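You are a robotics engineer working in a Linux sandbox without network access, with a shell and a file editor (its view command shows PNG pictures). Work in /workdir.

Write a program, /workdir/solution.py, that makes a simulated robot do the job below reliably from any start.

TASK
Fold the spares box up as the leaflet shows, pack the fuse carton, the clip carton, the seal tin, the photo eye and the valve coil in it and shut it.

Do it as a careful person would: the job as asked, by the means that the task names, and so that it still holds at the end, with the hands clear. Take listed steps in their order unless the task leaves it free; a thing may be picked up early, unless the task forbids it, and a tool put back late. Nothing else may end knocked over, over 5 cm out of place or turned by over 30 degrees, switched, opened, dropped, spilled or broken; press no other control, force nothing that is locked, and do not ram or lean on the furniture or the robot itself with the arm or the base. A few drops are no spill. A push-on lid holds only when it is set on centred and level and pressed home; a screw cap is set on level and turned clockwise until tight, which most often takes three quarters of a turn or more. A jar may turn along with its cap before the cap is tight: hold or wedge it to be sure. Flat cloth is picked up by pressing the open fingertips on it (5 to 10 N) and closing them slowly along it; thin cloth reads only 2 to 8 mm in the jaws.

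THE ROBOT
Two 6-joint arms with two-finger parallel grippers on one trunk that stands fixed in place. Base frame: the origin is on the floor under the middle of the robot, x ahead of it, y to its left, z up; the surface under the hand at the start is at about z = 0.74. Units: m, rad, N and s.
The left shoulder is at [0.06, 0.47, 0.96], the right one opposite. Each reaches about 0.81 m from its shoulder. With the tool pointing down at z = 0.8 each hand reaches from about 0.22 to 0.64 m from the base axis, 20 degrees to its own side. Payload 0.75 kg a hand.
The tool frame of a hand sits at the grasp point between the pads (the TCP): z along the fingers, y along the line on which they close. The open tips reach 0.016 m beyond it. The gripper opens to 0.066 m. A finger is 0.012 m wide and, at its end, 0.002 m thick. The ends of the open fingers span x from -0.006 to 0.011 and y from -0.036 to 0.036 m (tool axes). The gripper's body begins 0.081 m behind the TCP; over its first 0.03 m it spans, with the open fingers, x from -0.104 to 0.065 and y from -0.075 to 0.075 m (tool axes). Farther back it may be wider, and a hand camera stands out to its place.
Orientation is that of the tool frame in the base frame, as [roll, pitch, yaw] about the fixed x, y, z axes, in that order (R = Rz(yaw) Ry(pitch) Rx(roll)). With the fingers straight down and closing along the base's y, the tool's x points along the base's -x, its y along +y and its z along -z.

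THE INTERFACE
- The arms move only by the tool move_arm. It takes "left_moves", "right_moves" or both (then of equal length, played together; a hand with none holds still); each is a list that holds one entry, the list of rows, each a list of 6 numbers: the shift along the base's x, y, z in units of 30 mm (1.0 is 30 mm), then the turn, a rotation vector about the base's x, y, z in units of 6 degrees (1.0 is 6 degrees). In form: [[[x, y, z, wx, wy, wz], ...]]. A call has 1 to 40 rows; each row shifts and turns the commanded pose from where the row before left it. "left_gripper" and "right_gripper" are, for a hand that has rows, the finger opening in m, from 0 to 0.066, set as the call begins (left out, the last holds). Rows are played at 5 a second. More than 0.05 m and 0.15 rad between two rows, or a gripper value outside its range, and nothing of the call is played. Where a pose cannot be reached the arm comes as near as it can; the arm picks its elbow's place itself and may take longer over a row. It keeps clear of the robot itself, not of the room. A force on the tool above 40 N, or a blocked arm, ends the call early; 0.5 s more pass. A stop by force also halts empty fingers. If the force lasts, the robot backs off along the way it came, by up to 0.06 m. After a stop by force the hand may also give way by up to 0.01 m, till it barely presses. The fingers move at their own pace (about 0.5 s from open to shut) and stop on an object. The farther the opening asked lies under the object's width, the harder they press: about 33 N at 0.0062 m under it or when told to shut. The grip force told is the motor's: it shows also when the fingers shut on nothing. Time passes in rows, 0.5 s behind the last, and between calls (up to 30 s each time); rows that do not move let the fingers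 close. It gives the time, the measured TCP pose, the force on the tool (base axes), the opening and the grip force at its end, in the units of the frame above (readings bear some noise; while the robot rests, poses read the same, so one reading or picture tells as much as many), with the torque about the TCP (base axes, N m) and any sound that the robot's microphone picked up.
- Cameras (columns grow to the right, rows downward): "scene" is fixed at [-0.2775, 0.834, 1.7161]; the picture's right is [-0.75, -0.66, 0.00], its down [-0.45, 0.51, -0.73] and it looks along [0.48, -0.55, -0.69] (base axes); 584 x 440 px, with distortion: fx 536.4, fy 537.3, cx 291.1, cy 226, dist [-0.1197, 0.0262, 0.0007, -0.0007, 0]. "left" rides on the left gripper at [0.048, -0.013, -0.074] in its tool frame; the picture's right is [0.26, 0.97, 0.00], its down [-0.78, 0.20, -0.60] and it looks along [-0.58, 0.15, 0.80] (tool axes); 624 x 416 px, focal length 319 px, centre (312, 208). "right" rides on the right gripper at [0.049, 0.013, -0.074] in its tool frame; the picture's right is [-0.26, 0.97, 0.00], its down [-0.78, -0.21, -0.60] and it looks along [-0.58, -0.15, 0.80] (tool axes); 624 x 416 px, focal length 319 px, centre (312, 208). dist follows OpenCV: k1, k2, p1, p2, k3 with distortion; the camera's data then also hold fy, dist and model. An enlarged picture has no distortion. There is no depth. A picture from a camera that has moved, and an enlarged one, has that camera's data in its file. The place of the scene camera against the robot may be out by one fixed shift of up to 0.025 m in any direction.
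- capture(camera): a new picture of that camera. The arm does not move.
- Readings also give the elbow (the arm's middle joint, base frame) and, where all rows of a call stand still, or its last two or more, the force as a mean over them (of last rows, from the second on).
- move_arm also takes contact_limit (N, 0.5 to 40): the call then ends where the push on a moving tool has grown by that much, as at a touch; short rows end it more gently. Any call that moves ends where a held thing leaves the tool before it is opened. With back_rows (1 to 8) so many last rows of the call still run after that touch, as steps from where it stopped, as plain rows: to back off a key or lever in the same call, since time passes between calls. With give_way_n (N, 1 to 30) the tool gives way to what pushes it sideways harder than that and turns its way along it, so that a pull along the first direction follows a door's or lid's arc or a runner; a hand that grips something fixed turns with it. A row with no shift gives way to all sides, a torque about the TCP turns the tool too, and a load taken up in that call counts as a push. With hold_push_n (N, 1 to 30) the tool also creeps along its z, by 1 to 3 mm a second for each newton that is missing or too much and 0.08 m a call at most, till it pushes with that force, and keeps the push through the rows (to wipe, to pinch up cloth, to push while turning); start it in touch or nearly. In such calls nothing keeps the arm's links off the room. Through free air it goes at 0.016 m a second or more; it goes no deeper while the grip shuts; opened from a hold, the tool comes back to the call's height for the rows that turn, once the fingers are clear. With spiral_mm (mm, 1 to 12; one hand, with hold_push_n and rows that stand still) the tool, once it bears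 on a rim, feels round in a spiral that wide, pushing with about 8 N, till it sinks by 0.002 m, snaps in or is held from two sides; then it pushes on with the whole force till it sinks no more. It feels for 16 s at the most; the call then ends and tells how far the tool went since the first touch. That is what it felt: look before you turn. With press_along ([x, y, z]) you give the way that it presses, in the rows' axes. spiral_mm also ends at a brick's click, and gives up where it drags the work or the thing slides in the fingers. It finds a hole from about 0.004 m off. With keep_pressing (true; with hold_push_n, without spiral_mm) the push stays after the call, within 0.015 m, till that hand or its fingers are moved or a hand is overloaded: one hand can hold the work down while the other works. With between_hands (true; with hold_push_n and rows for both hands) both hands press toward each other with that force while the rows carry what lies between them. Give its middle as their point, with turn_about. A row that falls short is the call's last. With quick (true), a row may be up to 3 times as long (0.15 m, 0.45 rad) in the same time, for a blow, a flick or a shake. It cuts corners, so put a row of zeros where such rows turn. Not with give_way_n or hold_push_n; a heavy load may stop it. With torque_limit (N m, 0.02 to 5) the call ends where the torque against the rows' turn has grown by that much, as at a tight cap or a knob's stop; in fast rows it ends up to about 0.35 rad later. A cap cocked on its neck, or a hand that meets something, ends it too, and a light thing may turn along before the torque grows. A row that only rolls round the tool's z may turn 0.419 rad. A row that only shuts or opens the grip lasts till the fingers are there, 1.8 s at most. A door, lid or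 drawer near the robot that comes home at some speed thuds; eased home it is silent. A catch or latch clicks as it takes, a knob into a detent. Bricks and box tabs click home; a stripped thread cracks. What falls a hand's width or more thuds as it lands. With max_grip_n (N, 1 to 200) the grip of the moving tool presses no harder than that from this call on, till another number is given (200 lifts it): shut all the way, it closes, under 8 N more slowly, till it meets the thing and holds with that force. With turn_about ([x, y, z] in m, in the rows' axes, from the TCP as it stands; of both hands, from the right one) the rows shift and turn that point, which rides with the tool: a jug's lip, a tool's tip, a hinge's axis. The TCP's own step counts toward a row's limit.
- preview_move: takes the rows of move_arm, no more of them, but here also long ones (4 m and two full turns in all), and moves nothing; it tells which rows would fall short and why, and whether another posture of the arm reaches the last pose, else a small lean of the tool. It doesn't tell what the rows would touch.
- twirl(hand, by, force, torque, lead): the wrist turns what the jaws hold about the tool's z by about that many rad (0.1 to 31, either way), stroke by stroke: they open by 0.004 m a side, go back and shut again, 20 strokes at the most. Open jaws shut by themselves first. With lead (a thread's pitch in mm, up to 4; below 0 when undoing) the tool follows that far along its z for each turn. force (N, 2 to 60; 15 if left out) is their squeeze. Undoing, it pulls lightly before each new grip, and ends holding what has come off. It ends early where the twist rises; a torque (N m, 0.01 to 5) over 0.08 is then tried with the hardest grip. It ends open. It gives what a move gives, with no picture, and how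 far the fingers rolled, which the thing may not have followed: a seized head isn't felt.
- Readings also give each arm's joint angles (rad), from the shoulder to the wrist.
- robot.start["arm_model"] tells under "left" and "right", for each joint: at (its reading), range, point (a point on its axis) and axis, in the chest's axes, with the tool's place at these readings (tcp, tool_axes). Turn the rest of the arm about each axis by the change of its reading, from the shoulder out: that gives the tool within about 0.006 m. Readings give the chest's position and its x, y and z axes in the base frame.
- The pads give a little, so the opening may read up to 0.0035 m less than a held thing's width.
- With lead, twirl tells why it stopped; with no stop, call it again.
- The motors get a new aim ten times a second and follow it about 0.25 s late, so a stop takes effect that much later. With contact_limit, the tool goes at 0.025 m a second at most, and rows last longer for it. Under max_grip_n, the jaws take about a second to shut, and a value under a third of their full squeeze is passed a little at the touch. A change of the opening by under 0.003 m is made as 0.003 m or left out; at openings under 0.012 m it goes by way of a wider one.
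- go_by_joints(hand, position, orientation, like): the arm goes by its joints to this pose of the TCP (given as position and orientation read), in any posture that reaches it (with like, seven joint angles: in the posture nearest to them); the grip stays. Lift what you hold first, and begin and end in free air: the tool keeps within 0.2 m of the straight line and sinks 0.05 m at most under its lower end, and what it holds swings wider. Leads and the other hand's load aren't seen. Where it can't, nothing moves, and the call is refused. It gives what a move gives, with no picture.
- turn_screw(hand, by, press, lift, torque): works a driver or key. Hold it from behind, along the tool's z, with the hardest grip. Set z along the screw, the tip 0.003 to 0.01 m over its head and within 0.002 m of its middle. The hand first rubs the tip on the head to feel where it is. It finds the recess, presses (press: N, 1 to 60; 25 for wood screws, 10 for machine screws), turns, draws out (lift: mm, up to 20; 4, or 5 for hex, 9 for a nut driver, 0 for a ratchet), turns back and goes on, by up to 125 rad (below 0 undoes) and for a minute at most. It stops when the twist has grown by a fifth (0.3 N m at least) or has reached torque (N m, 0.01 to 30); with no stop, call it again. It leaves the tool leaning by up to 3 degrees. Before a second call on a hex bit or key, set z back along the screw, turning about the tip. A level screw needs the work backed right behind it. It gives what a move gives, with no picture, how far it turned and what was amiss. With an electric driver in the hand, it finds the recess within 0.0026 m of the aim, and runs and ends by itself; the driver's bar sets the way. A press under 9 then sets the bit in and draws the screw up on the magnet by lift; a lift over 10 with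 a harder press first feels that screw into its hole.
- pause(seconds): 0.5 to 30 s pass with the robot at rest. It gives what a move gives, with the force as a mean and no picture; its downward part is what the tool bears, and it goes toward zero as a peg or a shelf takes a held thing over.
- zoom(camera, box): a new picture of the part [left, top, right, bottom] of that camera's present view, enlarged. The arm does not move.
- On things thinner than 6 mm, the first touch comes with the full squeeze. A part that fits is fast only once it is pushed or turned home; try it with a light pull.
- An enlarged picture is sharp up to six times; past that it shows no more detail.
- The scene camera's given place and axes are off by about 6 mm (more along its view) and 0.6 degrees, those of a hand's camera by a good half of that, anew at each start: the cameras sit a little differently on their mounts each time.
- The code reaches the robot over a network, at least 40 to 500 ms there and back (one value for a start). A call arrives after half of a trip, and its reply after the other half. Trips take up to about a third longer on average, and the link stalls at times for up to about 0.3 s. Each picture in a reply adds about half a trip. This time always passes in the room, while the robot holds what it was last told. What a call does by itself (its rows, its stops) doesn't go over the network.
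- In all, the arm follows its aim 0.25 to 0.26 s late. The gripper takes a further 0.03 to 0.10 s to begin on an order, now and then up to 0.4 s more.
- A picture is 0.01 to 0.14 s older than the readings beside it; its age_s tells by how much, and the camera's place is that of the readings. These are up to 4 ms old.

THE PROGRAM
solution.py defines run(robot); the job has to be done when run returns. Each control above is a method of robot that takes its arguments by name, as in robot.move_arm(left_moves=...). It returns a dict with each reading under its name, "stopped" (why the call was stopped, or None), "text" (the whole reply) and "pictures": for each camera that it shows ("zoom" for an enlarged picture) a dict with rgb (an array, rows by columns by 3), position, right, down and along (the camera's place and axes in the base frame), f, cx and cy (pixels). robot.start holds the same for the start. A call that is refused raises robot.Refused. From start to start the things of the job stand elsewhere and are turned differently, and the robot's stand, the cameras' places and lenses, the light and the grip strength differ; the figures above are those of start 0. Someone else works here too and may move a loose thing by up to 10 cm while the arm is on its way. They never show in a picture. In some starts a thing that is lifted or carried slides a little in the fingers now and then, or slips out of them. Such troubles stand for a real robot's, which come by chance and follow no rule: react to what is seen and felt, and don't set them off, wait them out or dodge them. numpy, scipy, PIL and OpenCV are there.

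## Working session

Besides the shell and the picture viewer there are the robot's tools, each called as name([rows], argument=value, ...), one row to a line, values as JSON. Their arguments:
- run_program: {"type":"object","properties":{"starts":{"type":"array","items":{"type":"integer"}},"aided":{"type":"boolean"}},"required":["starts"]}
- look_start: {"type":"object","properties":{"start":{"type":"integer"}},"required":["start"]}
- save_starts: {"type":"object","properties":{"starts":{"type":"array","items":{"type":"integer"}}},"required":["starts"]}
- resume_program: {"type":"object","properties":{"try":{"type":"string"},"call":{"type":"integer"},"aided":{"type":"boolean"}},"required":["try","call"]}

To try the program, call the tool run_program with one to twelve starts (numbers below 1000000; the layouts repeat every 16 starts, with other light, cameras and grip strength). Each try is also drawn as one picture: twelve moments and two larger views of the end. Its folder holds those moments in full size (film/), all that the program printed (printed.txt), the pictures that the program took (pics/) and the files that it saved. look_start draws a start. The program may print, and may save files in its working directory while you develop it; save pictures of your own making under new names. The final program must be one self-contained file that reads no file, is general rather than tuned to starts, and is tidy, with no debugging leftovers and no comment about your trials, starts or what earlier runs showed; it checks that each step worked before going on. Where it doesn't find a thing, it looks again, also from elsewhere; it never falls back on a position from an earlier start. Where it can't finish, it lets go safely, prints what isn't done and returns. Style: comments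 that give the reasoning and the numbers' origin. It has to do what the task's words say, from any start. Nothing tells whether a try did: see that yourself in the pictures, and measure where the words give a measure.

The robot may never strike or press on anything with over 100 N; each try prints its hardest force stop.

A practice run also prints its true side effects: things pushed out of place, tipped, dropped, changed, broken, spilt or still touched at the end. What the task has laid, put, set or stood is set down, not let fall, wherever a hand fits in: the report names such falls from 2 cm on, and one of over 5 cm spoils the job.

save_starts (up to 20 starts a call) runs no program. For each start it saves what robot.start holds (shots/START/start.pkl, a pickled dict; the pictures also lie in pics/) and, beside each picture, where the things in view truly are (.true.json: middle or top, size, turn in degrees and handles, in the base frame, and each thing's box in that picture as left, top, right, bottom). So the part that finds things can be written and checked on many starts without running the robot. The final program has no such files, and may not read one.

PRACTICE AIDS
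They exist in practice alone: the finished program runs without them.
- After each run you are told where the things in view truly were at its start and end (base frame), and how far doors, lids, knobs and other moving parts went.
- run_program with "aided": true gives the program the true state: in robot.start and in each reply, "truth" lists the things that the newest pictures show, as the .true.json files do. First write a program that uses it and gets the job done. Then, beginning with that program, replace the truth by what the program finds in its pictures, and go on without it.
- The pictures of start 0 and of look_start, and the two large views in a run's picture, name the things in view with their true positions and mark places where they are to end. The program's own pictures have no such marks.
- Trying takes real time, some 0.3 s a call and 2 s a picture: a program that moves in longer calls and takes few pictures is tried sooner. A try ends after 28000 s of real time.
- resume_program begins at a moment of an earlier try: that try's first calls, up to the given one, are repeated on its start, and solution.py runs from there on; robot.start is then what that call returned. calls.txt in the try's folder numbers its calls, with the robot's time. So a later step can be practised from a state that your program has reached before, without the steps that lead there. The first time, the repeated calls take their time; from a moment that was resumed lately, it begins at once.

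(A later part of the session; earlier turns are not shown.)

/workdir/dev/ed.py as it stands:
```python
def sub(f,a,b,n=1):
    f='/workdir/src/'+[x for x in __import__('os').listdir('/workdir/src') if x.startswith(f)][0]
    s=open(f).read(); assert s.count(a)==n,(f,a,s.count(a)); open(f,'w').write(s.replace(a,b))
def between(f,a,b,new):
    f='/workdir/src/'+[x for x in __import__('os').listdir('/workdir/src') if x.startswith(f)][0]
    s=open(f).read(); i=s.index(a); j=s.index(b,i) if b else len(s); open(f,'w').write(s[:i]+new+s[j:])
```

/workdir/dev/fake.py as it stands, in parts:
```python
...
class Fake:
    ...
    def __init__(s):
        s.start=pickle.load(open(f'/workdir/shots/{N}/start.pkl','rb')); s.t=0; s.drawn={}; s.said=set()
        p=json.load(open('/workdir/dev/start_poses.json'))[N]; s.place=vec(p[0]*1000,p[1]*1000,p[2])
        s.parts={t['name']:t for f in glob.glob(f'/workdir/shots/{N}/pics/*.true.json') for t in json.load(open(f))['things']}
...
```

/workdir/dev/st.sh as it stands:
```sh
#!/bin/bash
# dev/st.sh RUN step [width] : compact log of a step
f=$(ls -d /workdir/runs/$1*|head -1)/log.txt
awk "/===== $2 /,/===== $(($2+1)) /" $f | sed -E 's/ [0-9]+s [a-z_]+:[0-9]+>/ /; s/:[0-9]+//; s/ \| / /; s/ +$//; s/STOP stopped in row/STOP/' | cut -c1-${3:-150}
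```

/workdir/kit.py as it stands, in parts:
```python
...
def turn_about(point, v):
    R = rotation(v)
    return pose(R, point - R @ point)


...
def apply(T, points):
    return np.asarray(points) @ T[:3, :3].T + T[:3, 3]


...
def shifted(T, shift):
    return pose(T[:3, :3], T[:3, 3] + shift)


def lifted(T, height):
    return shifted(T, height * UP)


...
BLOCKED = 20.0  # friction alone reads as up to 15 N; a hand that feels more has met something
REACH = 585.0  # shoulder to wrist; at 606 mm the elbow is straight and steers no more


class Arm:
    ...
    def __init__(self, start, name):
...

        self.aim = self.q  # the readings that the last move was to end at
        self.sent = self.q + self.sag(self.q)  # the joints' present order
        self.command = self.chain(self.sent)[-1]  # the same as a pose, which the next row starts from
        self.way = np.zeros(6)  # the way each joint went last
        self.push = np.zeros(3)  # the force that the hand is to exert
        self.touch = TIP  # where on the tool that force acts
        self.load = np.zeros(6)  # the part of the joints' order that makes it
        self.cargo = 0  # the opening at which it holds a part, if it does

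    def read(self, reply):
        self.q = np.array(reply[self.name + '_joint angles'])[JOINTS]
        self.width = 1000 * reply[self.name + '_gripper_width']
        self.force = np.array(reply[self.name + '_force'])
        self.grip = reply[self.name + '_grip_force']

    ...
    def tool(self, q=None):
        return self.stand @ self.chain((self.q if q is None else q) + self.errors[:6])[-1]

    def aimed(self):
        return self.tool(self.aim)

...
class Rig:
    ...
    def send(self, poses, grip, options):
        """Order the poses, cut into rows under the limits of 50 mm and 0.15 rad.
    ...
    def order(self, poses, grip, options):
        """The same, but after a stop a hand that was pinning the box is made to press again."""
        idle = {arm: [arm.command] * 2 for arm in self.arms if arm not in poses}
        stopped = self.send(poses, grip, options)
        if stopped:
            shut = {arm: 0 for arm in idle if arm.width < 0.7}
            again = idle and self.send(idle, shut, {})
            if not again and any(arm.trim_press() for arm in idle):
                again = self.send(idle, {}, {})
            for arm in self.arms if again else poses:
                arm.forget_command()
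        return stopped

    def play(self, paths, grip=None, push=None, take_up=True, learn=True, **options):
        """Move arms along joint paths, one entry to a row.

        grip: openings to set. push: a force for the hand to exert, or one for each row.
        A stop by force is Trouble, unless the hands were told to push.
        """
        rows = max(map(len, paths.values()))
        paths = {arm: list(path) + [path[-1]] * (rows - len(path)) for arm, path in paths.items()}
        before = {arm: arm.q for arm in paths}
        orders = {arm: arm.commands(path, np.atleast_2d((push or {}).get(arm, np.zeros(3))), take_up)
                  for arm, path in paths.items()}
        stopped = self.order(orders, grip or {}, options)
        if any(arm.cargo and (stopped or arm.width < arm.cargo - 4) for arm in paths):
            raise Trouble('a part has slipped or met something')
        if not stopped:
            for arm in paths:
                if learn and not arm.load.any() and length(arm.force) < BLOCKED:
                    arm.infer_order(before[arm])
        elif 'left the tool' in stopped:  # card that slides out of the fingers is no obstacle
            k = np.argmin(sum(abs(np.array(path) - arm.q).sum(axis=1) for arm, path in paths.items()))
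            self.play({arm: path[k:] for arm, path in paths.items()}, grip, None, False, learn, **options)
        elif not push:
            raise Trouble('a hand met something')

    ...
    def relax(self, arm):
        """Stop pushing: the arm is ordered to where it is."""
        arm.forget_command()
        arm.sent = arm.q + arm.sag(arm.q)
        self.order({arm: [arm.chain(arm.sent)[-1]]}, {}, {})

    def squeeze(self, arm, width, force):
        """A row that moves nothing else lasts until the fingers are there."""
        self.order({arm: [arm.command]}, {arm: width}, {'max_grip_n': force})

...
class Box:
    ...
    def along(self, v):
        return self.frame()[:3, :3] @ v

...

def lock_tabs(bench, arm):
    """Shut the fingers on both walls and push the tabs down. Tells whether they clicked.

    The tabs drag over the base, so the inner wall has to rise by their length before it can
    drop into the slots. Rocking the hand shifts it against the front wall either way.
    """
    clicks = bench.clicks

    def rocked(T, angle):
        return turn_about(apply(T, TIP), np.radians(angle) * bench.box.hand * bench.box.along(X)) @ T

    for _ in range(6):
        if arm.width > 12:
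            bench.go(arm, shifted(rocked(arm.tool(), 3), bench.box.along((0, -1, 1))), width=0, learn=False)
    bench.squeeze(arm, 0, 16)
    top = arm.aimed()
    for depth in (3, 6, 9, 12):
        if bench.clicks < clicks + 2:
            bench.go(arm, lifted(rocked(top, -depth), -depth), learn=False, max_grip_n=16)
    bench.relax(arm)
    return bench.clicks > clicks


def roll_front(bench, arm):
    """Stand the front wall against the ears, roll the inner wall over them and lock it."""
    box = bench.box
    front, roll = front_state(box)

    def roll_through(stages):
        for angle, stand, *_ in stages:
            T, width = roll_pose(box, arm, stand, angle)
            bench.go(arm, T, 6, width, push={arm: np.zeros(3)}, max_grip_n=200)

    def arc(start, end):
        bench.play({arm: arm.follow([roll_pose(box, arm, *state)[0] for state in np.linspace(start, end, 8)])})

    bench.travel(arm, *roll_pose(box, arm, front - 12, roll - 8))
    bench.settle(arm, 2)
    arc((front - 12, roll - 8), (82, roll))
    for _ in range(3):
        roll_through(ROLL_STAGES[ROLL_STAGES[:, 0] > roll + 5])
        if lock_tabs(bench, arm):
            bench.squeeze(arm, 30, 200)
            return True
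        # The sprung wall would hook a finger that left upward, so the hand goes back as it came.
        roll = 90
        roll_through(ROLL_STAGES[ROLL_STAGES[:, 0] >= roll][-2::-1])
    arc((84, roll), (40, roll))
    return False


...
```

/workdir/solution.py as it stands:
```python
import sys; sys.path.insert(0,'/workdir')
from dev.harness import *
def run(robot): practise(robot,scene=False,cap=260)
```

```bash
cd /workdir && cat dev/lg.sh dev/ed.py dev/sol.sh && cat dev/harness.py
```

```text
#!/bin/bash
# dev/lg.sh RUN from to : compact log between call numbers
f=$(ls -d /workdir/runs/$1*|head -1)/log.txt
awk -v a=$2 -v b=$3 '{ if ($1 ~ /^[0-9]+$/) n=$1+0; else if ($1=="SEE") n=$2+0; if (n>=a && n<=b) print }' $f | grep -v "PART" | sed -E 's/ [0-9]+s [a-z_]+:[0-9]+>/ /; s/:[0-9]+//; s/ \| / /; s/ +$//; s/STOP stopped in row/STOP/' | cut -c1-${4:-170}
def sub(f,a,b,n=1):
    f='/workdir/src/'+[x for x in __import__('os').listdir('/workdir/src') if x.startswith(f)][0]
    s=open(f).read(); assert s.count(a)==n,(f,a,s.count(a)); open(f,'w').write(s.replace(a,b))
def between(f,a,b,new):
    f='/workdir/src/'+[x for x in __import__('os').listdir('/workdir/src') if x.startswith(f)][0]
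    s=open(f).read(); i=s.index(a); j=s.index(b,i) if b else len(s); open(f,'w').write(s[:i]+new+s[j:])
#!/bin/bash
# dev/sol.sh "args of practise"
cd /workdir; python build.py dev
cat > solution.py <<F
import sys; sys.path.insert(0,'/workdir')
from dev.harness import *
def run(robot): practise(robot,$1)
F
"""practice harness: solution.py = 'from dev.harness import *; def run(robot): practise(robot, ...)'"""
import copy,sys,os,pickle,time,traceback,gzip; sys.path.insert(0,'/workdir')
import numpy as np, kit
from kit import *
np.set_printoptions(linewidth=220,suppress=True,legacy='1.25')
S=dict(every={},bench=None,n=0,last={},shown={},oracle=False,gauge=np.zeros(3),seen=0,scene=True,step='')
class Counter:
    def __init__(s,robot): s._r=robot; s.start=robot.start; s.Refused=robot.Refused
    def __getattr__(s,k):
        f=getattr(s._r,k)
        def g(**kw):
            if S['n']>S.get('cap',1e9): S['cap']=1e9; raise RuntimeError('call cap')
            S['n']+=1; r=f(**kw); S['last']=r; S['every'].update(truth(r)); log_call(k,kw,r); return r
        return g
def log(*a):
    with open('log.txt','a') as f: print(*a,file=f)
def truth(r=None): return {t['name'].replace('spares box ','').replace('spares box','base'):t for t in (r or S['last']).get('truth',[])}
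def true_name(n,hand):
    for u,w in ((NEAR,'near'),(FAR,'far')):
        if n.startswith(w): return ('left' if u*hand<0 else 'right')+n[len(w):].replace('wing','lid wing')
    return 'lid flap' if n=='flap' else n
def true_angles(hand,t): return {n:t[true_name(n,hand)]['now'] for n in HINGES if true_name(n,hand) in t}
def true_place(box,t):
    A=[];B=[]
    for n,p in (('front wall',(0,-END_Y)),('back wall',(0,END_Y)),('near side',(-SIDE_X,0)),('far side',(SIDE_X,0))):
        if true_name(n,box.hand) in t: A.append((p[0]*box.hand,p[1])); B.append(1000*np.array(t[true_name(n,box.hand)]['pivot'][:2]))
    if len(A)<2: return None
    A=np.array(A);B=np.array(B); a=A-A.mean(0); b=B-B.mean(0)
    y=np.arctan2((a[:,0]*b[:,1]-a[:,1]*b[:,0]).sum(),(a*b).sum()); y=box.place[2]+wrapped(y-box.place[2])
    return np.r_[B.mean(0)-rotation(y*UP)[:2,:2]@A.mean(0),y]
def short(n): return n.replace('far wing','fwg').replace('near wing','nwg') if 'wing' in n else ''.join(w[0] for w in n.split()) if ' ' in n else n
def log_call(kind,kw,r):
    b=S['bench']
    if b is None or kind in('capture','zoom'): return
    st=[f.name+':%d'%f.lineno for f in traceback.extract_stack() if f.filename.endswith('kit.py') and f.name not in('send','order','play','note','go','squeeze','pause','until','step','<lambda>','settle')]
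    if kind=='pause' and st and st[-1].startswith('photo'): return
    out='%d %.0fs %s'%(S['n'],r.get('clock',0),'>'.join(st[-2:]))+(' pause' if kind=='pause' else '')
    for a in b.arms:
        if a.name+'_moves' in kw:
            a=copy.copy(a); a.read(r); T=a.tool(); tips=apply(T,[low_corner(T[:3,:3])+k*a.width/2*Y for k in ((1,-1) if a.width>3 else (0,))])
            if b.box: tips=apply(inverse(b.box.frame()),tips)
            out+=' | %s %s e%.1f w%.0f/%.0f F%s'%(a.name[0],tips.ravel().round().astype(int).tolist(),length(difference(T,a.aimed())[:3]),a.width,r.get(a.name+'_grip_force',0),a.force.round().astype(int).tolist())
    if b.box:
        t=truth(r); now={short(n):round(v) for n,v in true_angles(b.box.hand,t).items()}
        if 'base' in t: now['B']=(*(np.array(t['base']['centre'])*1000).round().astype(int).tolist(),int(t['base']['yaw']),t['base']['tilt'])
        out+=' '+' '.join('%s=%s'%(k,v) for k,v in now.items() if S['shown'].get(k,0)!=v); S['shown'].update(now)
    log(out.replace(', ',','),r.get('heard') or '',('STOP '+r['stopped'][:70]) if r.get('stopped') else '')
def scene(b):
    t={**S['every'],**truth()}
    if S['scene'] and 'truth' in S['last']: t={**t,**truth(b.robot.capture(camera='scene'))}
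    return t
def zoom(b,p=(0,0,30),size=200):
    pic=S['scene_pic']; C=np.stack([pic['right'],pic['down'],pic['along']],1); c=C.T@((b.box.point(p)+TABLE_HEIGHT*UP)/1000-pic['position'])
    u,v=pic['f']*c[:2]/c[2]+(pic['cx'],pic['cy']); h=size/1000*pic['f']/c[2]
    b.robot.zoom(camera='scene',box=[int(max(0,u-h)),int(max(0,v-h*.75)),int(min(583,u+h)),int(min(439,v+h*.75))])
def dump(kind,**d):
    S['seen']+=1; os.makedirs('data',exist_ok=True); pickle.dump(d,open('data/%03d_%s.pkl'%(S['n'],kind),'wb'))
_init=View.__init__
def init(s,picture,arm,tint=None):
    _init(s,picture,arm,tint); s.raw=dict(picture=picture,camera=s.camera,tint=s.tint,arm=arm.name,q=s.q,errors=arm.errors); s.t=truth(); s.n=S['n']
    if type(S['robot']).__name__!='Fake': dump('view',raw=s.raw,truth=s.t,gauge=S['gauge'],step=S['step'],box=S['bench'].box)
View.__init__=init
_mb=kit.measure_box
def mb(view,box,unsure=()):
    if type(S['robot']).__name__=='Fake': return box
    found=_mb(view,box,unsure); t=scene(S['bench']); true=None
    if t:
        p=true_place(box,t); true=box.changed(true_angles(box.hand,t),None if p is None else p+S['gauge'])
    dump('box',view=view.n,box=box,unsure=list(unsure),true=true,found=found)
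    f=found or box; names=[n for n in HINGES if n in unsure or (true and abs(f.angles[n]-true.angles[n])>3)]
    log('  SEE',view.n,'ok' if found else 'NONE',(f.place*[1,1,57.3]).round(1),'err',((f.place-true.place)*[1,1,57.3]).round(1) if true else '',' '.join('%s %.0f'%(n,f.angles[n])+('(%.0f)'%true.angles[n] if true else '') for n in names))
    if S['oracle'] and true:
        true.angles={n:(v if abs(v)>0.8 else 0.0) for n,v in true.angles.items()}; return true
    return found
kit.measure_box=mb
_mp=kit.measure_part
def mp(view,part):
    if type(S['robot']).__name__=='Fake': return S['robot'].part(view,part)
    lie=_mp(view,part); t=view.t.get(part.name)
    if lie:
        e=''
        if t: e='err %s yaw %.0f'%((lie.pose[:2,3]-1000*np.array(t['centre'][:2])-S['gauge'][:2]).round(1),np.degrees(wrapped(2*(np.arctan2(lie.pose[1,0],lie.pose[0,0])-np.radians(t['yaw'])))/2))
        log('  PART',view.n,part.name,lie.pose[:2,3].round(),lie.size if lie.size!=part.size else '',e)
    return lie
kit.measure_part=mp
_sb=kit.sight_blank
def sb(view,box):
    if type(S['robot']).__name__=='Fake': return Sighting(view.arm,view.q,inverse(on_table(*S['robot'].place))@view.camera,np.eye(6)*1e-8,1-abs(box.hand-Box(S['robot'].place).hand)/2)
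    s=_sb(view,box); log('  BLANK',view.n,'share %.2f'%s.share,box.place.round(2)); return s
kit.sight_blank=sb
_tr=Trouble.__init__
def tri(s,*a):
    _tr(s,*a); log('  TROUBLE',a,[f.name+':%d'%f.lineno for f in traceback.extract_stack() if f.filename.endswith('kit.py')][-4:])
Trouble.__init__=tri
_send=Rig.send
def send(b,*a):
    r=_send(b,*a)
    if r=='by force': log('  SILENT STOP')
    return r
Rig.send=send
_see=Bench.see
def see(b,*a,**k):
    _see(b,*a,**k)
    if type(S['robot']).__name__!='Fake': checkpoint(b,'c%d'%S['n'],quiet=True)
Bench.see=see
def checkpoint(b,name,quiet=False):
    rb=b.robot; b.robot=None; pickle.dump((b,{k:S[k] for k in('n','gauge','scene_pic','shown')}),open('%s.ckpt'%name,'wb')); b.robot=rb; quiet or log('CKPT',name,'call',S['n'])
def begin(robot,resume=None,oracle=False,scene=True):
    S.update(robot=robot,oracle=oracle,scene=scene)
    if isinstance(resume,list):
        def off(c):
            b,d=pickle.load(open('/workdir/runs/%s/%s.ckpt'%c,'rb')); return sum(abs(a.q-np.array(robot.start[a.name+'_joint angles'])[JOINTS]).sum() for a in b.arms)
        resume=min(resume,key=off); print('resume',resume,round(off(resume),3))
    if resume:
        b,d=pickle.load(open('/workdir/runs/%s/%s.ckpt'%resume,'rb')); S.update(d); b.robot=Counter(robot)
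    else: b=Bench(Counter(robot)); S['scene_pic']={k:v for k,v in robot.start['pictures']['scene'].items() if k!='rgb'}
    S['bench']=b
    for a in b.arms: a.__dict__.setdefault('push',-18*UP*a.load.any()); a.__dict__.setdefault('grip',0); a.__dict__.setdefault('cargo',0)
    if type(robot).__name__=='Fake': robot.adopt(b)
    return b
def practise(robot,resume=None,first=0,last=99,oracle=False,scene=True,skip=(),cap=200):
    b=begin(robot,resume,oracle,scene); done=[]; T0=time.time()
    for k,(what,step,*args) in enumerate(STEPS):
        if k<first or k>last or k in skip: continue
        log('=====',k,what); S['step']=what; n=S['n']; S['cap']=n+cap; t0=time.time()
        try: step(b,*args)
        except Trouble as t:
            print('FAILED',k,what,t); break
        except Exception:
            print('CRASH',k,what,traceback.format_exc()[-700:]); break
        if k==0 and 'truth' in S['last']:
            p=true_place(b.box,{**S['every'],**globals()['scene'](b)}); S['gauge']=np.zeros(3) if p is None else b.box.place-p; log('gauge',S['gauge'].round(3),[a.errors.round(3) for a in b.arms])
        checkpoint(b,k+1); done.append('%d:%d'%(k,S['n']-n))
    S['cap']=1e9; print('real %.0f s'%(time.time()-T0),'calls',' '.join(done),'total',S['n'])
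    if last==99:
        b.let_go()
        for a in b.arms: b.park(a)
        b.pause(10)
    if b.box: zoom(b)
    return b
def number():
    import re; m=re.search(r'start(\d+)',os.getcwd()); return int(m.group(1)) if m else 0
def tricks(drop=None,spring=False):
    """provoke the rare cases: a part falls into the box, the lid springs open"""
    if drop is not None:
        _s=Rig.settle
        def settle(b,arm,within,*a):
            if arm.cargo and within==4 and S['step']=='pack the '+PARTS[drop].name and not S.get('dropped'):
                S['dropped']=1; log('  TRICK drop'); b.squeeze(arm,OPEN,200); b.squeeze(arm,0,12)
            _s(b,arm,within,*a)
        Rig.settle=settle
    if spring:
        _t=kit.tuck_flap
        def tuck(b,front,back):
            kit.tuck_flap=_t; log('  TRICK spring'); b.pins.clear()
            b.play({back:[back.aim]+back.line(backed(back.aimed(),60),8)},{back:OPEN})
            b.play({front:[front.aim]*2+front.line(backed(lifted(front.aimed(),3),70),10)})
        kit.tuck_flap=tuck
```

```bash
cd /workdir && dev/lg.sh 078_start55 641 720 170
```

```text
  SEE 641 ok [363.6 -18.9   3. ] err [ 0.8 -0.5 -0. ] wall top 50(41) inner wall 59(64)
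642 travel r [3,-91,66,2,-123,29] e2.9 w49/0 F[-4,-3,2]
643 roll_front r [-2,-92,66,-2,-123,28] e3.2 w49/0 F[4,2,-5]
644 roll_front r [1,-91,69,1,-123,31] e1.0 w49/0 F[4,2,-3]
645 arc r [2,-44,54,2,-91,39] e3.2 w49/0 F[-4,-6,2] fw=77 wt=44 iw=67
646 roll_through r [2,-43,40,2,-86,37] e3.9 w43/0 F[-4,-5,2] fw=84 wt=50 iw=74 nfe=89 ffe=89
647 roll_through r [1,-46,31,1,-83,33] e2.9 w37/1 F[-2,-4,3] fw=90 wt=54 iw=81 nfe=90 ffe=90
648 roll_through r [1,-55,22,1,-83,26] e1.5 w28/2 F[-4,-6,4] wt=63 iw=90 nfe=91 ffe=92 B=(363,-17,741,3,0)
649 roll_through r [1,-62,18,1,-84,22] e0.6 w22/2 F[-3,-8,4] wt=66 iw=99 nfe=92 B=(364,-17,741,3,0)
650 lock_tabs r [2,-72,19,2,-81,20] e3.2 w9/26 F[6,4,0] wt=67 iw=113 nfe=90 ffe=90
651 lock_tabs r [2,-72,19,2,-81,20] e3.2 w9/16 F[4,3,-3]
652 lock_tabs r [1,-72,18,1,-82,20] e3.4 w11/16 F[-4,-9,7] wt=68 iw=111
653 lock_tabs r [2,-72,18,2,-84,20] e6.2 w13/16 F[-6,-13,10] wt=69 B=(364,-16,741,3,0)
654 lock_tabs r [2,-72,16,2,-86,21] e8.4 w15/16 F[-8,-16,14] wt=70 iw=110
655 lock_tabs r [2,-71,15,2,-87,21] e10.7 w17/17 F[-5,-11,18]
656 relax r [2,-71,15,2,-87,21] e0.0 w17/16 F[1,0,5]
657 roll_through r [-4,-53,17,-3,-82,20] e6.2 w30/1 F[5,6,-1] fw=88 wt=62 iw=94 fs=88
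658 roll_through r [-3,-46,25,-3,-83,28] e4.5 w37/1 F[6,6,-3] fw=87 wt=57 iw=86 nfe=89 ffe=89
659 roll_through r [-1,-40,37,-1,-85,34] e1.7 w44/1 F[4,5,-5] fw=84 wt=50 iw=76
660 roll_through r [1,-41,49,1,-87,36] e1.7 w48/1 F[4,4,-4] fw=79 wt=44 iw=69
661 roll_through r [1,-45,63,1,-90,38] e2.0 w52/0 F[5,4,-5] fw=76 wt=41 iw=65
662 roll_through r [2,-41,55,2,-87,41] e4.6 w48/1 F[-3,-6,0] fw=81
663 roll_through r [1,-40,42,1,-83,39] e3.9 w44/0 F[-4,-6,2] fw=86 wt=48 iw=71
664 roll_through r [0,-44,30,0,-81,33] e2.7 w37/1 F[-3,-6,3] fw=89 wt=55 iw=80 nfe=90 ffe=90
665 roll_through r [2,-55,21,2,-82,25] e1.6 w28/2 F[-4,-6,3] wt=63 iw=91 B=(365,-16,741,4,0)
666 roll_through r [2,-60,20,2,-82,24] e2.7 w22/2 F[-3,-4,2] fw=90 wt=65 iw=99 nfe=91 ffe=91
667 lock_tabs r [2,-70,21,2,-79,22] e2.9 w9/25 F[5,4,-1] wt=67 iw=113 nfe=90 ffe=90 B=(365,-15,741,4,0)
668 lock_tabs r [2,-71,20,2,-80,21] e4.1 w9/16 F[6,5,-2]
669 relax l [-2,51,4] e0.5 w0/20 F[1,-1,4]
670 1175s let_go l [-3,72,36] e1.7 w0/20 F[4,-4,-3] B=(363,-13,742,3,0)
671 relax r [-4,-67,23,-4,-75,24] e3.6 w9/14 F[5,6,-3] bw=1 B=(360,-11,743,2,1)
672 1178s let_go r [-13,-72,69,-13,-88,69] e16.0 w16/2 F[5,7,-3] fw=89 wt=64 iw=104 B=(353,-29,776,2,7)
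673 withdraw l [0,152,109] e2.2 w0/20 F[4,-4,-3] | r [-5,-140,110,-7,-156,111] e7.4 w16/2 F[4,4,-2] iw=103 lid=1 B=(372,-100,808,-4,13)
674 travel l [6,211,106] e1.8 w0/20 F[5,-2,-2] B=(371,-100,808,-4,13)
675 travel l [-27,451,245,-30,386,246] e4.1 w66/0 F[0,-1,-4] B=(371,-100,809,-4,13)
676 travel r [-8,-185,108,-11,-201,109] e4.4 w16/3 F[4,4,-2] B=(374,-145,807,-8,13)
677 travel r [-67,-347,247,-70,-413,248] e4.6 w66/0 F[4,1,1] fw=52 wt=41 iw=65 nfe=88 fs=87 ffe=88 B=(373,-150,742,-8,0)
678 1197s  pause
```

```bash
cd /workdir && dev/st.sh 078_start55 8 150 | awk 'NR>95 && NR<215' | grep -v "^[0-9]* travel"
```

```text
506 lock_tabs r [7,-60,28,7,-74,28] e9.2 w14/16 F[-6,-7,10] wt=76 B=(377,-5,741,-1,0)
507 lock_tabs r [7,-58,28,8,-72,29] e12.9 w14/17 F[-5,-8,12] iw=94 ns=88 fs=88 B=(378,-4,741,0,0)
508 relax r [8,-58,28,8,-71,28] e1.2 w13/15 F[-2,-3,0] wt=74 iw=97 B=(378,-2,742,0,0)
509 roll_through r [2,-50,26,2,-80,29] e5.6 w30/1 F[-4,-5,2] fw=88 wt=75 iw=74 nfe=89 ffe=89 B=(373,-9,742,-2,0)
510 roll_through r [-1,-48,24,-1,-84,26] e4.9 w37/0 F[5,6,-2] fw=87 wt=73 iw=69 B=(371,-13,741,-2,0)
511 roll_through r [0,-41,37,0,-84,35] e0.6 w43/1 F[6,5,-4] fw=84 wt=65 iw=62 bw=1 B=(372,-13,743,-2,1)
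512 roll_through r [0,-41,51,0,-88,38] e1.1 w48/0 F[6,4,-3] fw=74 wt=59 iw=56 bw=0 nfe=88 ffe=88 B=(372,-7,742,-2,0)
513 roll_through r [-1,-44,62,0,-89,37] e2.1 w52/0 F[5,4,-3] fw=57 wt=58 iw=55 nfe=87 fs=87 ffe=87 B=(371,3,742,-2,0)
514 roll_through r [0,-37,56,0,-84,42] e5.3 w49/1 F[-5,-5,3] fw=65 wt=59 iw=56 nfe=90 fs=88 ffe=90 B=(371,6,741,-2,0)
515 roll_through r [2,-35,51,2,-77,48] e14.1 w42/0 F[-5,-5,15] fw=70 wt=52 iw=68 ns=91 nfe=95 fs=91 ffe=95 B=(373,9,741,-2,0)
516 roll_through r [2,-34,48,2,-74,49] e22.1 w40/6 F[-5,-5,24] fw=75 wt=36 iw=86 ns=92 nfe=97 fs=92 ffe=98
517 roll_through r [1,-34,48,1,-71,50] e30.2 w36/18 F[-7,-7,30] fw=78 wt=20 iw=102
518 roll_through r [2,-34,47,2,-70,51] e35.2 w36/26 F[-9,-9,33] fw=79 wt=16 iw=107 nfe=98
519 lock_tabs r [4,-45,53,4,-58,54] e4.7 w13/26 F[1,4,8] fw=88 wt=25 fs=87 ffe=90 B=(374,12,741,-1,0)
520 lock_tabs r [3,-49,53,3,-55,53] e2.0 w7/26 F[5,7,3] fw=90 wt=46 iw=119 ns=88 nfe=90 B=(374,12,742,-1,0)
521 lock_tabs r [3,-48,54,3,-55,54] e1.6 w8/18 F[5,7,5] fw=89 wt=50 iw=110
522 lock_tabs r [3,-48,53,3,-56,53] e1.8 w8/16 F[-5,-5,11] wt=55 iw=107
523 lock_tabs r [3,-46,53,3,-54,54] e5.4 w8/16 F[-6,-6,14] fw=90 wt=58 nfe=91 fs=88 ffe=91 B=(374,12,741,-1,0)
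524 lock_tabs r [3,-46,52,3,-54,53] e7.6 w8/16 F[-6,-6,16] wt=61 iw=106
525 lock_tabs r [7,-45,52,7,-53,54] e11.4 w8/16 F[-6,-12,17] fw=89 wt=64 nfe=90 ffe=90 B=(378,14,741,-1,0)
526 relax r [8,-45,52,8,-52,54] e0.7 w8/17 F[-1,-1,6] iw=105 B=(378,15,741,-1,0)
527 roll_through r [0,-57,13,0,-86,17] e8.8 w30/0 F[4,6,0] fw=88 wt=68 iw=90 ns=89 fs=89 B=(372,-15,741,-2,0)
528 roll_through r [-1,-51,19,-1,-88,23] e9.7 w38/2 F[6,7,-5] fw=87 wt=61 iw=85 bw=2 nfe=89 ffe=89 B=(372,-18,744,-2,2)
529 roll_through r [-1,-42,33,-1,-87,31] e5.4 w44/10 F[6,6,-6] fw=84 wt=48 iw=84 bw=3 B=(372,-18,746,-2,3)
530 roll_through r [0,-43,49,0,-91,35] e4.0 w50/10 F[4,4,-5] fw=63 wt=37 iw=74 bw=4 ns=88 nfe=88 fs=87 ffe=88 B=(373,-11,747,-2,4)
531 roll_through r [-2,-40,66,-1,-87,40] e2.9 w54/9 F[4,5,0] fw=55 wt=32 iw=66 bw=2 B=(373,4,745,-2,2)
532 roll_through r [-2,-37,57,-2,-86,43] e6.3 w50/11 F[-6,-5,0] fw=57 wt=19 iw=89 bw=3 B=(373,5,745,-3,3)
533 roll_through r [2,-36,42,1,-84,39] e4.6 w49/21 F[-4,-5,2] fw=61 wt=18 iw=101 bw=1 ns=89 nfe=96 fs=89 ffe=98 B=(377,7,744,-3,1)
534 roll_through r [3,-38,34,3,-86,36] e7.2 w48/26 F[-4,-5,6] fw=64 wt=20 iw=100 bw=0 ns=91 nfe=101 fs=91 ffe=102 B=(378,5,741,-3,0)
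535 roll_through r [3,-38,31,3,-86,35] e11.8 w48/24 F[-3,-4,16] fw=65 wt=22 iw=98 ffe=103
536 roll_through r [3,-40,29,3,-88,36] e15.4 w48/25 F[-2,-1,20] fw=64 wt=25 iw=95 nfe=100 ffe=102 B=(378,5,742,-3,0)
537 lock_tabs r [2,-43,30,2,-90,34] e2.2 w48/24 F[6,8,10] fw=62 wt=26 iw=94 bw=-1 nfe=88 ffe=88 B=(377,4,743,-3,1)
538 lock_tabs r [2,-45,31,2,-93,33] e2.1 w48/24 F[5,7,10] fw=59 wt=27 B=(376,3,743,-2,1)
539 lock_tabs r [2,-48,31,2,-95,31] e2.5 w48/24 F[5,7,10] fw=56
540 lock_tabs r [1,-50,32,2,-97,29] e1.4 w48/24 F[5,8,9] fw=52 wt=28
541 lock_tabs r [0,-52,31,1,-100,27] e3.1 w48/24 F[5,8,8] fw=48 ns=90 fs=90 B=(375,2,743,-2,1)
542 lock_tabs r [0,-55,31,1,-102,25] e2.3 w48/23 F[5,7,9] fw=45 wt=29 nfe=87 ffe=87
543 lock_tabs r [0,-56,30,1,-104,23] e4.4 w48/16 F[4,6,7] fw=43 wt=32 iw=92 ns=91 fs=91 B=(374,1,743,-2,1)
544 lock_tabs r [-3,-76,11,-2,-102,10] e20.6 w26/12 F[1,1,6] fw=26 wt=53 iw=48 ns=88 nfe=86 fs=87 ffe=86 B=(369,13,742,-1,1)  STOP 2 (right hand): the
545 lock_tabs l [3,49,6] e1.8 w0/20 F[0,-1,1] fw=27 iw=44
546 lock_tabs r [4,-66,35,4,-73,35] e11.4 w7/14 F[1,0,-2] fw=59 wt=15 iw=23 bw=0 ns=87 B=(376,21,741,0,0)
547 lock_tabs r [6,-65,37,6,-71,37] e16.9 w6/15 F[-4,-4,7] fw=64 wt=14 iw=21 nfe=87 ffe=87 B=(377,19,741,0,0)
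548 lock_tabs r [7,-63,38,7,-69,38] e21.3 w6/15 F[-3,-4,10] fw=67 iw=20 B=(378,19,741,0,0)
549 lock_tabs r [8,-62,39,8,-68,39] e25.0 w6/15 F[-4,-6,16] fw=69 wt=15 iw=19 B=(379,18,741,0,0)
550 relax r [8,-60,41,9,-65,41] e3.9 w6/15 F[-1,-2,-2] fw=71 wt=12 bw=1 nfe=88 B=(380,19,742,0,1)
551 roll_through r [3,-50,31,4,-79,34] e11.0 w30/0 F[-5,-5,2] fw=50 wt=30 iw=40 bw=0 B=(379,27,742,0,0)
552 roll_through r [0,-46,25,0,-82,27] e3.3 w36/0 F[5,6,-3]
553 roll_through r [0,-41,38,0,-83,36] e0.9 w42/0 F[6,5,-2]
554 roll_through r [0,-40,52,0,-87,39] e1.2 w48/0 F[6,5,-3]
555 roll_through r [-1,-43,63,0,-88,38] e0.7 w52/0 F[4,4,-3] fw=46 B=(379,26,742,0,0)
556 arc r [-1,-96,74,-1,-129,34] e1.7 w52/0 F[4,3,-4] fw=32 B=(379,-3,742,0,0)
  SEE 560 ok [379.   -5.7   0.4] err [-0.1  0.  -0. ] front wall 38(39) wall top 33(30) inner wall 39(40)
562 press l [2,49,15] e2.4 w0/20 F[-1,1,2]
563 press l [0,49,3] e1.7 w0/20 F[-1,3,24] fw=40 B=(380,-7,741,0,0)
564 drag l [-1,44,4] e11.8 w0/20 F[-1,9,19] B=(379,-11,741,1,0)
565 drag l [-4,38,4] e6.2 w0/20 F[0,10,17] B=(377,-17,741,0,0)
566 drag l [-6,36,4] e4.3 w0/20 F[5,3,14] B=(375,-20,741,0,0)
567 bear_down l [-6,36,3] e1.0 w0/20 F[2,-1,18]
  SEE 570 ok [374.2 -20.3   0.5] err [0.1 0.2 0. ] wall top 33(30)
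572 roll_front r [2,-129,73,2,-167,27] e3.4 w60/0 F[-2,0,-4]
573 roll_front r [0,-131,69,0,-170,24] e1.8 w60/0 F[5,2,-4]
574 arc r [3,-53,81,3,-96,38] e6.7 w61/8 F[-3,-7,3] fw=70 wt=27 iw=53
575 roll_through r [5,-46,64,5,-94,38] e6.4 w54/13 F[-6,-10,5] fw=73 wt=16 iw=83 fs=86 ffe=88 B=(375,-19,741,1,0)
576 roll_through r [6,-44,53,5,-93,39] e7.5 w51/13 F[-2,-8,0] fw=74 wt=20 iw=91
577 roll_through r [4,-41,42,4,-82,40] e6.0 w42/2 F[2,1,0] fw=90 wt=43 iw=74 nfe=91 fs=87 ffe=91  STOP 4 (right hand): the held thing left the tool; t
578 roll_through l [-1,50,4] e0.7 w0/20 F[2,-2,12] wt=45 iw=72 nfe=90 ffe=90
579 roll_through r [3,-41,39,3,-82,37] e3.6 w41/1 F[4,1,2] wt=48
580 roll_through r [3,-44,36,3,-82,38] e8.9 w38/1 F[-4,-7,4] wt=55 iw=71 nfe=92 ffe=92
581 roll_through r [3,-53,23,3,-83,27] e3.9 w30/2 F[2,2,1] fw=89 wt=63 iw=88 nfe=90 ffe=90 B=(376,-18,741,1,0)  STOP 3 (right hand): the held thing le
582 roll_through l [0,51,4] e1.3 w0/20 F[2,-2,12] fw=88
583 roll_through r [2,-52,23,2,-82,27] e3.1 w30/3 F[5,5,-7] fw=89 iw=87 B=(376,-17,742,1,0)
584 roll_through r [3,-60,26,3,-81,29] e8.6 w21/3 F[-4,-6,-1] fw=90 wt=67 iw=95 nfe=91 fs=88 ffe=91 B=(376,-17,742,1,1)
585 lock_tabs r [5,-70,28,5,-79,29] e2.9 w9/26 F[5,2,-1] iw=113 nfe=90 ffe=90 B=(377,-16,741,2,0)
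586 lock_tabs r [5,-70,27,5,-79,28] e3.6 w9/16 F[3,0,-2] B=(377,-16,742,2,0)
587 lock_tabs r [4,-70,27,4,-80,29] e3.9 w10/18 F[-7,-12,2] wt=70 iw=110
588 lock_tabs r [5,-70,25,5,-81,28] e5.2 w12/17 F[-8,-14,4] wt=71 iw=109 B=(377,-16,741,2,0)
589 lock_tabs r [7,-69,25,7,-82,28] e8.8 w13/16 F[-5,-10,9] wt=72 B=(378,-15,741,2,0)
590 lock_tabs r [8,-68,24,8,-82,28] e11.0 w15/17 F[-9,-16,12] iw=108 B=(379,-14,741,2,0)
591 relax r [8,-68,25,8,-82,29] e1.2 w15/17 F[-4,-7,-2] B=(379,-14,742,2,0)
592 roll_through r [-1,-52,21,-1,-81,25] e2.2 w30/0 F[6,7,-3] wt=70 iw=109 B=(379,-14,741,2,0)
593 roll_through r [0,-45,29,0,-82,32] e1.7 w36/0 F[6,6,-3]
594 roll_through r [0,-42,39,0,-84,36] e1.1 w43/0 F[4,5,-2] fw=82 wt=48 iw=78 nfe=89 ffe=89
595 roll_through r [0,-42,51,0,-88,37] e1.6 w48/0 F[5,4,-3] fw=75 wt=47 iw=69 nfe=88 fs=87 ffe=88
596 roll_through r [0,-44,62,0,-90,37] e2.3 w52/1 F[5,2,-5] fw=71 wt=42 iw=62 B=(379,-14,741,3,0)
597 roll_through r [1,-40,55,0,-87,42] e4.1 w48/0 F[-4,-5,2] fw=78 wt=44 iw=63
598 roll_through r [1,-41,41,1,-83,39] e3.4 w43/0 F[-4,-5,2] fw=83 wt=52 iw=71 nfe=89 ffe=89
599 roll_through r [0,-44,29,1,-81,32] e2.4 w37/0 F[-3,-6,3] fw=87 wt=59 iw=80
600 roll_through r [0,-51,21,0,-79,25] e3.4 w28/2 F[-2,-4,2] fw=89 wt=65 iw=89 nfe=90 ffe=90
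601 roll_through r [-1,-59,19,-1,-80,22] e2.9 w21/2 F[-4,-4,4] wt=69 iw=98 fs=88
602 lock_tabs r [0,-68,19,0,-77,20] e2.5 w9/26 F[7,7,-2] fw=90 wt=67 iw=113
603 lock_tabs r [0,-68,19,0,-77,21] e2.5 w9/16 F[6,6,-2]
604 lock_tabs r [0,-69,19,0,-79,21] e3.2 w11/17 F[-5,-8,4] wt=69 iw=111
605 lock_tabs r [0,-68,18,0,-81,21] e5.4 w13/15 F[-7,-10,10] wt=70 iw=110
606 lock_tabs r [1,-68,17,1,-82,21] e7.8 w15/16 F[-8,-12,15] wt=71 iw=109
607 lock_tabs r [0,-68,16,0,-83,22] e10.2 w17/16 F[-11,-17,19]
608 relax r [0,-68,16,1,-83,22] e0.0 w17/16 F[3,4,6]
609 roll_through r [-1,-58,17,-1,-88,21] e6.3 w30/0 F[5,7,-3] wt=70
610 roll_through r [-2,-44,29,-2,-81,31] e2.9 w37/1 F[5,8,-2] fw=86 wt=58 iw=83 nfe=89 ffe=89
611 roll_through r [0,-41,36,0,-85,34] e2.0 w43/1 F[4,7,-2] fw=84 wt=53 iw=77
612 roll_through r [2,-43,51,2,-90,38] e3.4 w48/1 F[4,5,-2] fw=72 wt=47 iw=70 nfe=88 ffe=88
613 roll_through r [2,-46,61,1,-92,36] e4.5 w52/0 F[6,4,-4] fw=68 wt=42 iw=65 fs=87
614 roll_through r [2,-40,55,1,-86,41] e3.9 w48/0 F[-3,-4,2] fw=78 wt=44
615 roll_through r [1,-39,41,1,-82,38] e3.4 w43/0 F[-3,-5,4] fw=83 wt=50 iw=74 nfe=89 ffe=89
616 roll_through r [0,-44,31,0,-81,33] e3.3 w37/0 F[-4,-5,3] fw=86 wt=55 iw=82 fs=88
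617 roll_through r [-1,-51,22,-1,-80,26] e3.6 w30/0 F[-4,-5,4] fw=88 wt=63 iw=90
618 roll_through r [-1,-59,19,-1,-82,23] e2.9 w23/1 F[-4,-4,3] fw=89 wt=66 iw=99 nfe=90 ffe=90
619 lock_tabs r [-1,-68,21,0,-77,22] e1.2 w9/26 F[6,8,1] fw=90 iw=114 B=(380,-13,741,3,0)
620 lock_tabs r [-1,-67,22,-1,-77,23] e0.8 w9/16 F[6,7,0] B=(379,-13,741,3,0)
621 lock_tabs r [0,-68,21,0,-78,23] e3.4 w11/17 F[-5,-8,6] wt=68 iw=112
622 lock_tabs r [0,-68,20,0,-80,23] e5.7 w12/17 F[-7,-8,12] wt=69 iw=111
623 lock_tabs r [0,-67,19,0,-81,23] e8.0 w15/16 F[-8,-12,18] wt=70 iw=110
624 lock_tabs r [0,-67,17,0,-83,23] e10.3 w17/17 F[-11,-17,21] B=(380,-13,741,3,0)
625 relax r [0,-67,18,0,-83,23] e0.7 w17/17 F[1,3,4]
626 roll_through r [-2,-54,16,-2,-83,20] e6.0 w30/1 F[5,8,-3] fw=88 wt=66 iw=95
```

```bash
cd /workdir && cp -r src dev/src_078 && cat > /tmp/e1.py <<'EOF'
import sys; sys.path.insert(0,'/workdir/dev')
from ed import *
# ---- 1. restore of the pinning hand
sub('c',"""REACH = 585.0  # shoulder to wrist; at 606 mm the elbow is straight and steers no more
""","""REACH = 585.0  # shoulder to wrist; at 606 mm the elbow is straight and steers no more
SLID_OUT = 'left the tool'  # the robot also stops for card that slides out of the fingers, which is no harm
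""")
sub('c',"""            again = idle and self.send(idle, shut, {})
            if not again and any""","""            again = idle and self.send(idle, shut, {})
            for _ in range(3):
                if again and SLID_OUT in again:
                    again = self.send(idle, shut, {})
            if not again and any""")
sub('c',"""        elif 'left the tool' in stopped:  # card that slides out of the fingers is no obstacle
""","""        elif SLID_OUT in stopped:
""")
sub('c',"self.cargo = 0  # the opening at which it holds a part, if it does","self.cargo = 0  # while it carries a part, the opening below which that is gone")
sub('c',"arm.width < arm.cargo - 4)","arm.width < arm.cargo)")

# ---- 2. front wall
between('g',"def lock_tabs","def roll_front",'''def lock_tabs(bench, arm):
    """Shut the fingers on both walls and push the tabs down. Tells whether the walls met.

    The tabs drag over the base, so the inner wall has to rise by their length before it can
    drop into the slots. Rocking the hand shifts it against the front wall either way.
    """
    clicks = bench.clicks

    def rocked(T, angle):
        return turn_about(apply(T, TIP), np.radians(angle) * bench.box.hand * bench.box.along(X)) @ T

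    for _ in range(6):
        if arm.width > 12:
            bench.go(arm, shifted(rocked(arm.tool(), 3), bench.box.along((0, -1, 1))), width=0, learn=False)
    bench.squeeze(arm, 0, 16)
    top, met = arm.aimed(), 7 < arm.width < 11  # two walls with the ears between them read 9 mm
    for depth in (3, 6, 9, 12):
        if bench.clicks < clicks + 2:
            bench.go(arm, lifted(rocked(top, -depth), -depth), learn=False, max_grip_n=16)
    bench.relax(arm)
    return met


''')
EOF
python /tmp/e1.py; cat dev/front.py; python dev/front.py 078 076 075 | cut -c1-200
```

```text
"""summary of roll/lock attempts: python dev/front.py RUN.."""
import sys,glob,re
for d in sorted(sum([glob.glob('runs/%s_start*'%r) for r in sys.argv[1:]],[])):
    t=open(d+'/log.txt').read()
    if '===== 8 ' not in t: continue
    t=t.split('===== 8 ')[1].split('===== 9 ')[0]; out=''; st={}; prev=''
    for l in t.split('\n'):
        st.update({k:int(v) for k,v in re.findall(r' (fw|wt|iw)=(-?\d+)',l)})
        kind='roll' if 'roll_through' in l else 'lock' if 'lock_tabs' in l else 'see' if 'SEE' in l else ''
        if kind=='lock' and prev=='roll':
            m=re.search(r'\[(-?\d+),(-?\d+),(-?\d+),(-?\d+),(-?\d+),(-?\d+)\] e(\S+) w(\d+)/(\d+)',last)
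            out+=' [z%s w%s/%s %d+%d'%(m.group(3),m.group(8),m.group(9),*pst) if m else ' [?'
        if kind=='roll' and re.search(r'\] e\S+ w[1-9]',l): last=l; pst=(st.get('wt',0),st.get('iw',0))
        if kind in('roll','lock') and 'STOP' in l: out+='!' if re.search(r' w[1-9]',l) else 'H'
        if 'click' in l: out+=' click'*l.count('click')+' %d+%d'%(st['wt'],st['iw'])
        if kind=='lock' and 'relax' in l: out+=']'
        if kind=='see': out+='.'
        prev=kind or prev
    print(d[5:],out[:200])
075_start16 ....! [z25 w23/10 97+61 click click 80+101].
075_start17 ....! [z23 w23/23 95+63] [z20 w22/2 81+84 click click 80+101].
075_start20 .....!! [z31 w23/7 97+61 click click 80+101].
075_start22 ....! [z27 w24/4 98+57] [z23 w23/19 92+68]! [z20 w22/2 80+86 click click 79+101].
075_start23 ....!! [z26 w22/21 96+62] [z20 w22/3 84+80 click click 80+101].
075_start24 ....!! [z26 w23/9 97+60] [z21 w22/2 82+82 click click 80+101].
075_start25 .....!! [z26 w23/20 96+62]! [z24 w20/15 82+82 click click 80+101].
075_start29 ....! [z24 w23/11 97+60 click click 79+101].
075_start30 ....! [z26 w23/10 97+61 click click 80+101].
075_start31 ....! [z23 w20/22 83+81 click click 80+101].
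076_start32 ....!! [z27 w22/9 97+60] [z22 w21/8 85+78 click click 79+101].
076_start33 ....!! [z26 w22/19 96+62] [z22 w23/7 93+67 click click 79+101].
076_start34 ....!! [z25 w23/8 97+60] [z19 w23/2 83+82 click click 80+101].
076_start35 ....! [z22 w24/6 98+59 click click 79+101].
076_start36 ....!! [z30 w22/11 97+61 click click 80+101].
076_start37 ....!! [z27 w22/23 96+63 click click 80+101].
076_start38 ....!! [z25 w21/24 87+74 click click 80+101].
076_start39 ....! [z24 w23/12 97+61 click click 80+101].
078_start44 ....! [z24 w20/21 85+78 click click 80+101].
078_start50 ....!! [z26 w22/22 95+64 click click 80+101].
078_start51 ....!!H [z26 w22/3 91+69 click click 80+101].
078_start52 .....!! [z28 w23/8 98+60 click click 79+101].
078_start53 ....!! [z27 w22/20 95+64] [z19 w24/1 81+83 click click 80+101].
078_start54 ....! [z23 w22/4 89+71 click click 80+101].
078_start55 ....!!H [z27 w22/21 96+62] [z47 w36/26 16+107] [z29 w48/25 25+95!]..!! [z26 w21/3 67+95] [z19 w21/2 69+98] [z19 w23/1 66+99].. [z18 w22/2 66+99] [z20 w22/2 65+99
078_start56 ....!! [z26 w23/9 97+60] [z23 w22/10 91+69 click click 79+101].
078_start57 ....!! [z25 w23/8 98+60 click click 80+101].
078_start58 ....! [z26 w22/8 97+60] [z18 w23/0 78+101 click click 80+101].
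078_start59 .... [z22 w25/6 98+59]!! [z25 w22/16 90+70] [z18 w24/1 84+80 click click 80+101].
078_start60 .... [z23 w25/8 97+60] [z20 w22/2 78+89 click click 79+101].
```

```bash
cd /workdir && python - <<'EOF'
import glob,re
for d in sorted(glob.glob('runs/07[5678]_start*')):
    try: t=open(d+'/log.txt').read()
    except: continue
    if '===== 8 ' not in t: continue
    t=t.split('===== 8 ')[1].split('===== 9 ')[0]
    out=[];cur=[]
    for l in t.split('\n'):
        if 'lock_tabs' in l:
            m=re.search(r' w(\d+)/(\d+)',l)
            if m: cur.append(m.group(1)+'c'*l.count('click'))
            if 'relax' in l: out.append(','.join(cur)); cur=[]
    print(d[5:],' | '.join(out)[:170])
EOF
```

```text
075_start16 18,12,11,10,11,12,13cc,13
075_start17 20,18,16,14,12,12,12,12,12,12,12,12 | 9,10,11,13cc,13
075_start20 19,14,11,9,9,9,10cc,10
075_start22 21,20,19,18,17,17,17,17,17,18,19,19 | 20,18,15,13,13,13,13,12,12,13,13,13 | 10,9,10,11,14,16cc,16
075_start23 20,19,18,16,14,14,14,13,14,14,14,14 | 10,10,11,12cc,12
075_start24 20,18,18,16,15,13,13,13,13,13,14,13 | 9,9,11,13cc,13
075_start25 22,20,19,18,18,16,16,16,17,17,18,18 | 14,9,9,10,11cc,11
075_start29 18,9,9,9,10,12cc,12
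075_start30 16,8,8,9,10,12cc,12
075_start31 12,9,10,12cc,12
076_start32 20,18,17,16,15,14,15,15,15,15,15,15 | 12,10,10,12cc,12
076_start33 20,19,18,17,17,17,17,17,17,17,18,18 | 16,9,9,10,10,12cc,12
076_start34 20,19,18,15,13,12,12,12,12,12,13,13 | 9,10,11,13cc,13
076_start35 16,8,9,9,10cc,10
076_start36 17,12,8,8,9,9,10cc,10
076_start37 20,16,13,9,9,9,9,9cc,9
076_start38 9,9,10,12cc,12
076_start39 18,10,9,9,10,11cc,11
078_start44 10,10,10,12cc,12
078_start50 20,17,14,12,9,9,9,9,9cc,9
078_start51 9,9,10,11cc,11
078_start52 17,8,9,9,10cc,10
078_start53 20,19,17,15,14,13,13,13,13,13,14,14 | 9,10,11,13cc,13
078_start54 13,8,9,9,10,12cc,12
078_start55 20,18,16,15,14,14,13,13,13,14,14,13 | 13,7,8,8,8,8,8,8 | 48,48,48,48,48,48,48,26,0,7,6,6,6,6 | 9,9,10,12,13,15,15 | 9,9,11,13,15,17,17 | 9,9,11,12,15,17,17 | 9,9,11,13,15
078_start56 21,19,18,18,18,17,17,17,17,18,18,18 | 17,15,12,9,9,9,9,10cc,10
078_start57 18,16,8,8,9,9,10cc,10
078_start58 18,12,11,10,11,12,13,13 | 9,10,11cc,11
078_start59 22,20,19,19,19,19,19,19,19,19,20,20 | 20,17,15,14,14,14,14,14,14,14,15,15 | 9,9,11,13cc,13
078_start60 21,19,17,13,11,10,10,10,11,11,9 | 9,9,11,13,15cc,15
```

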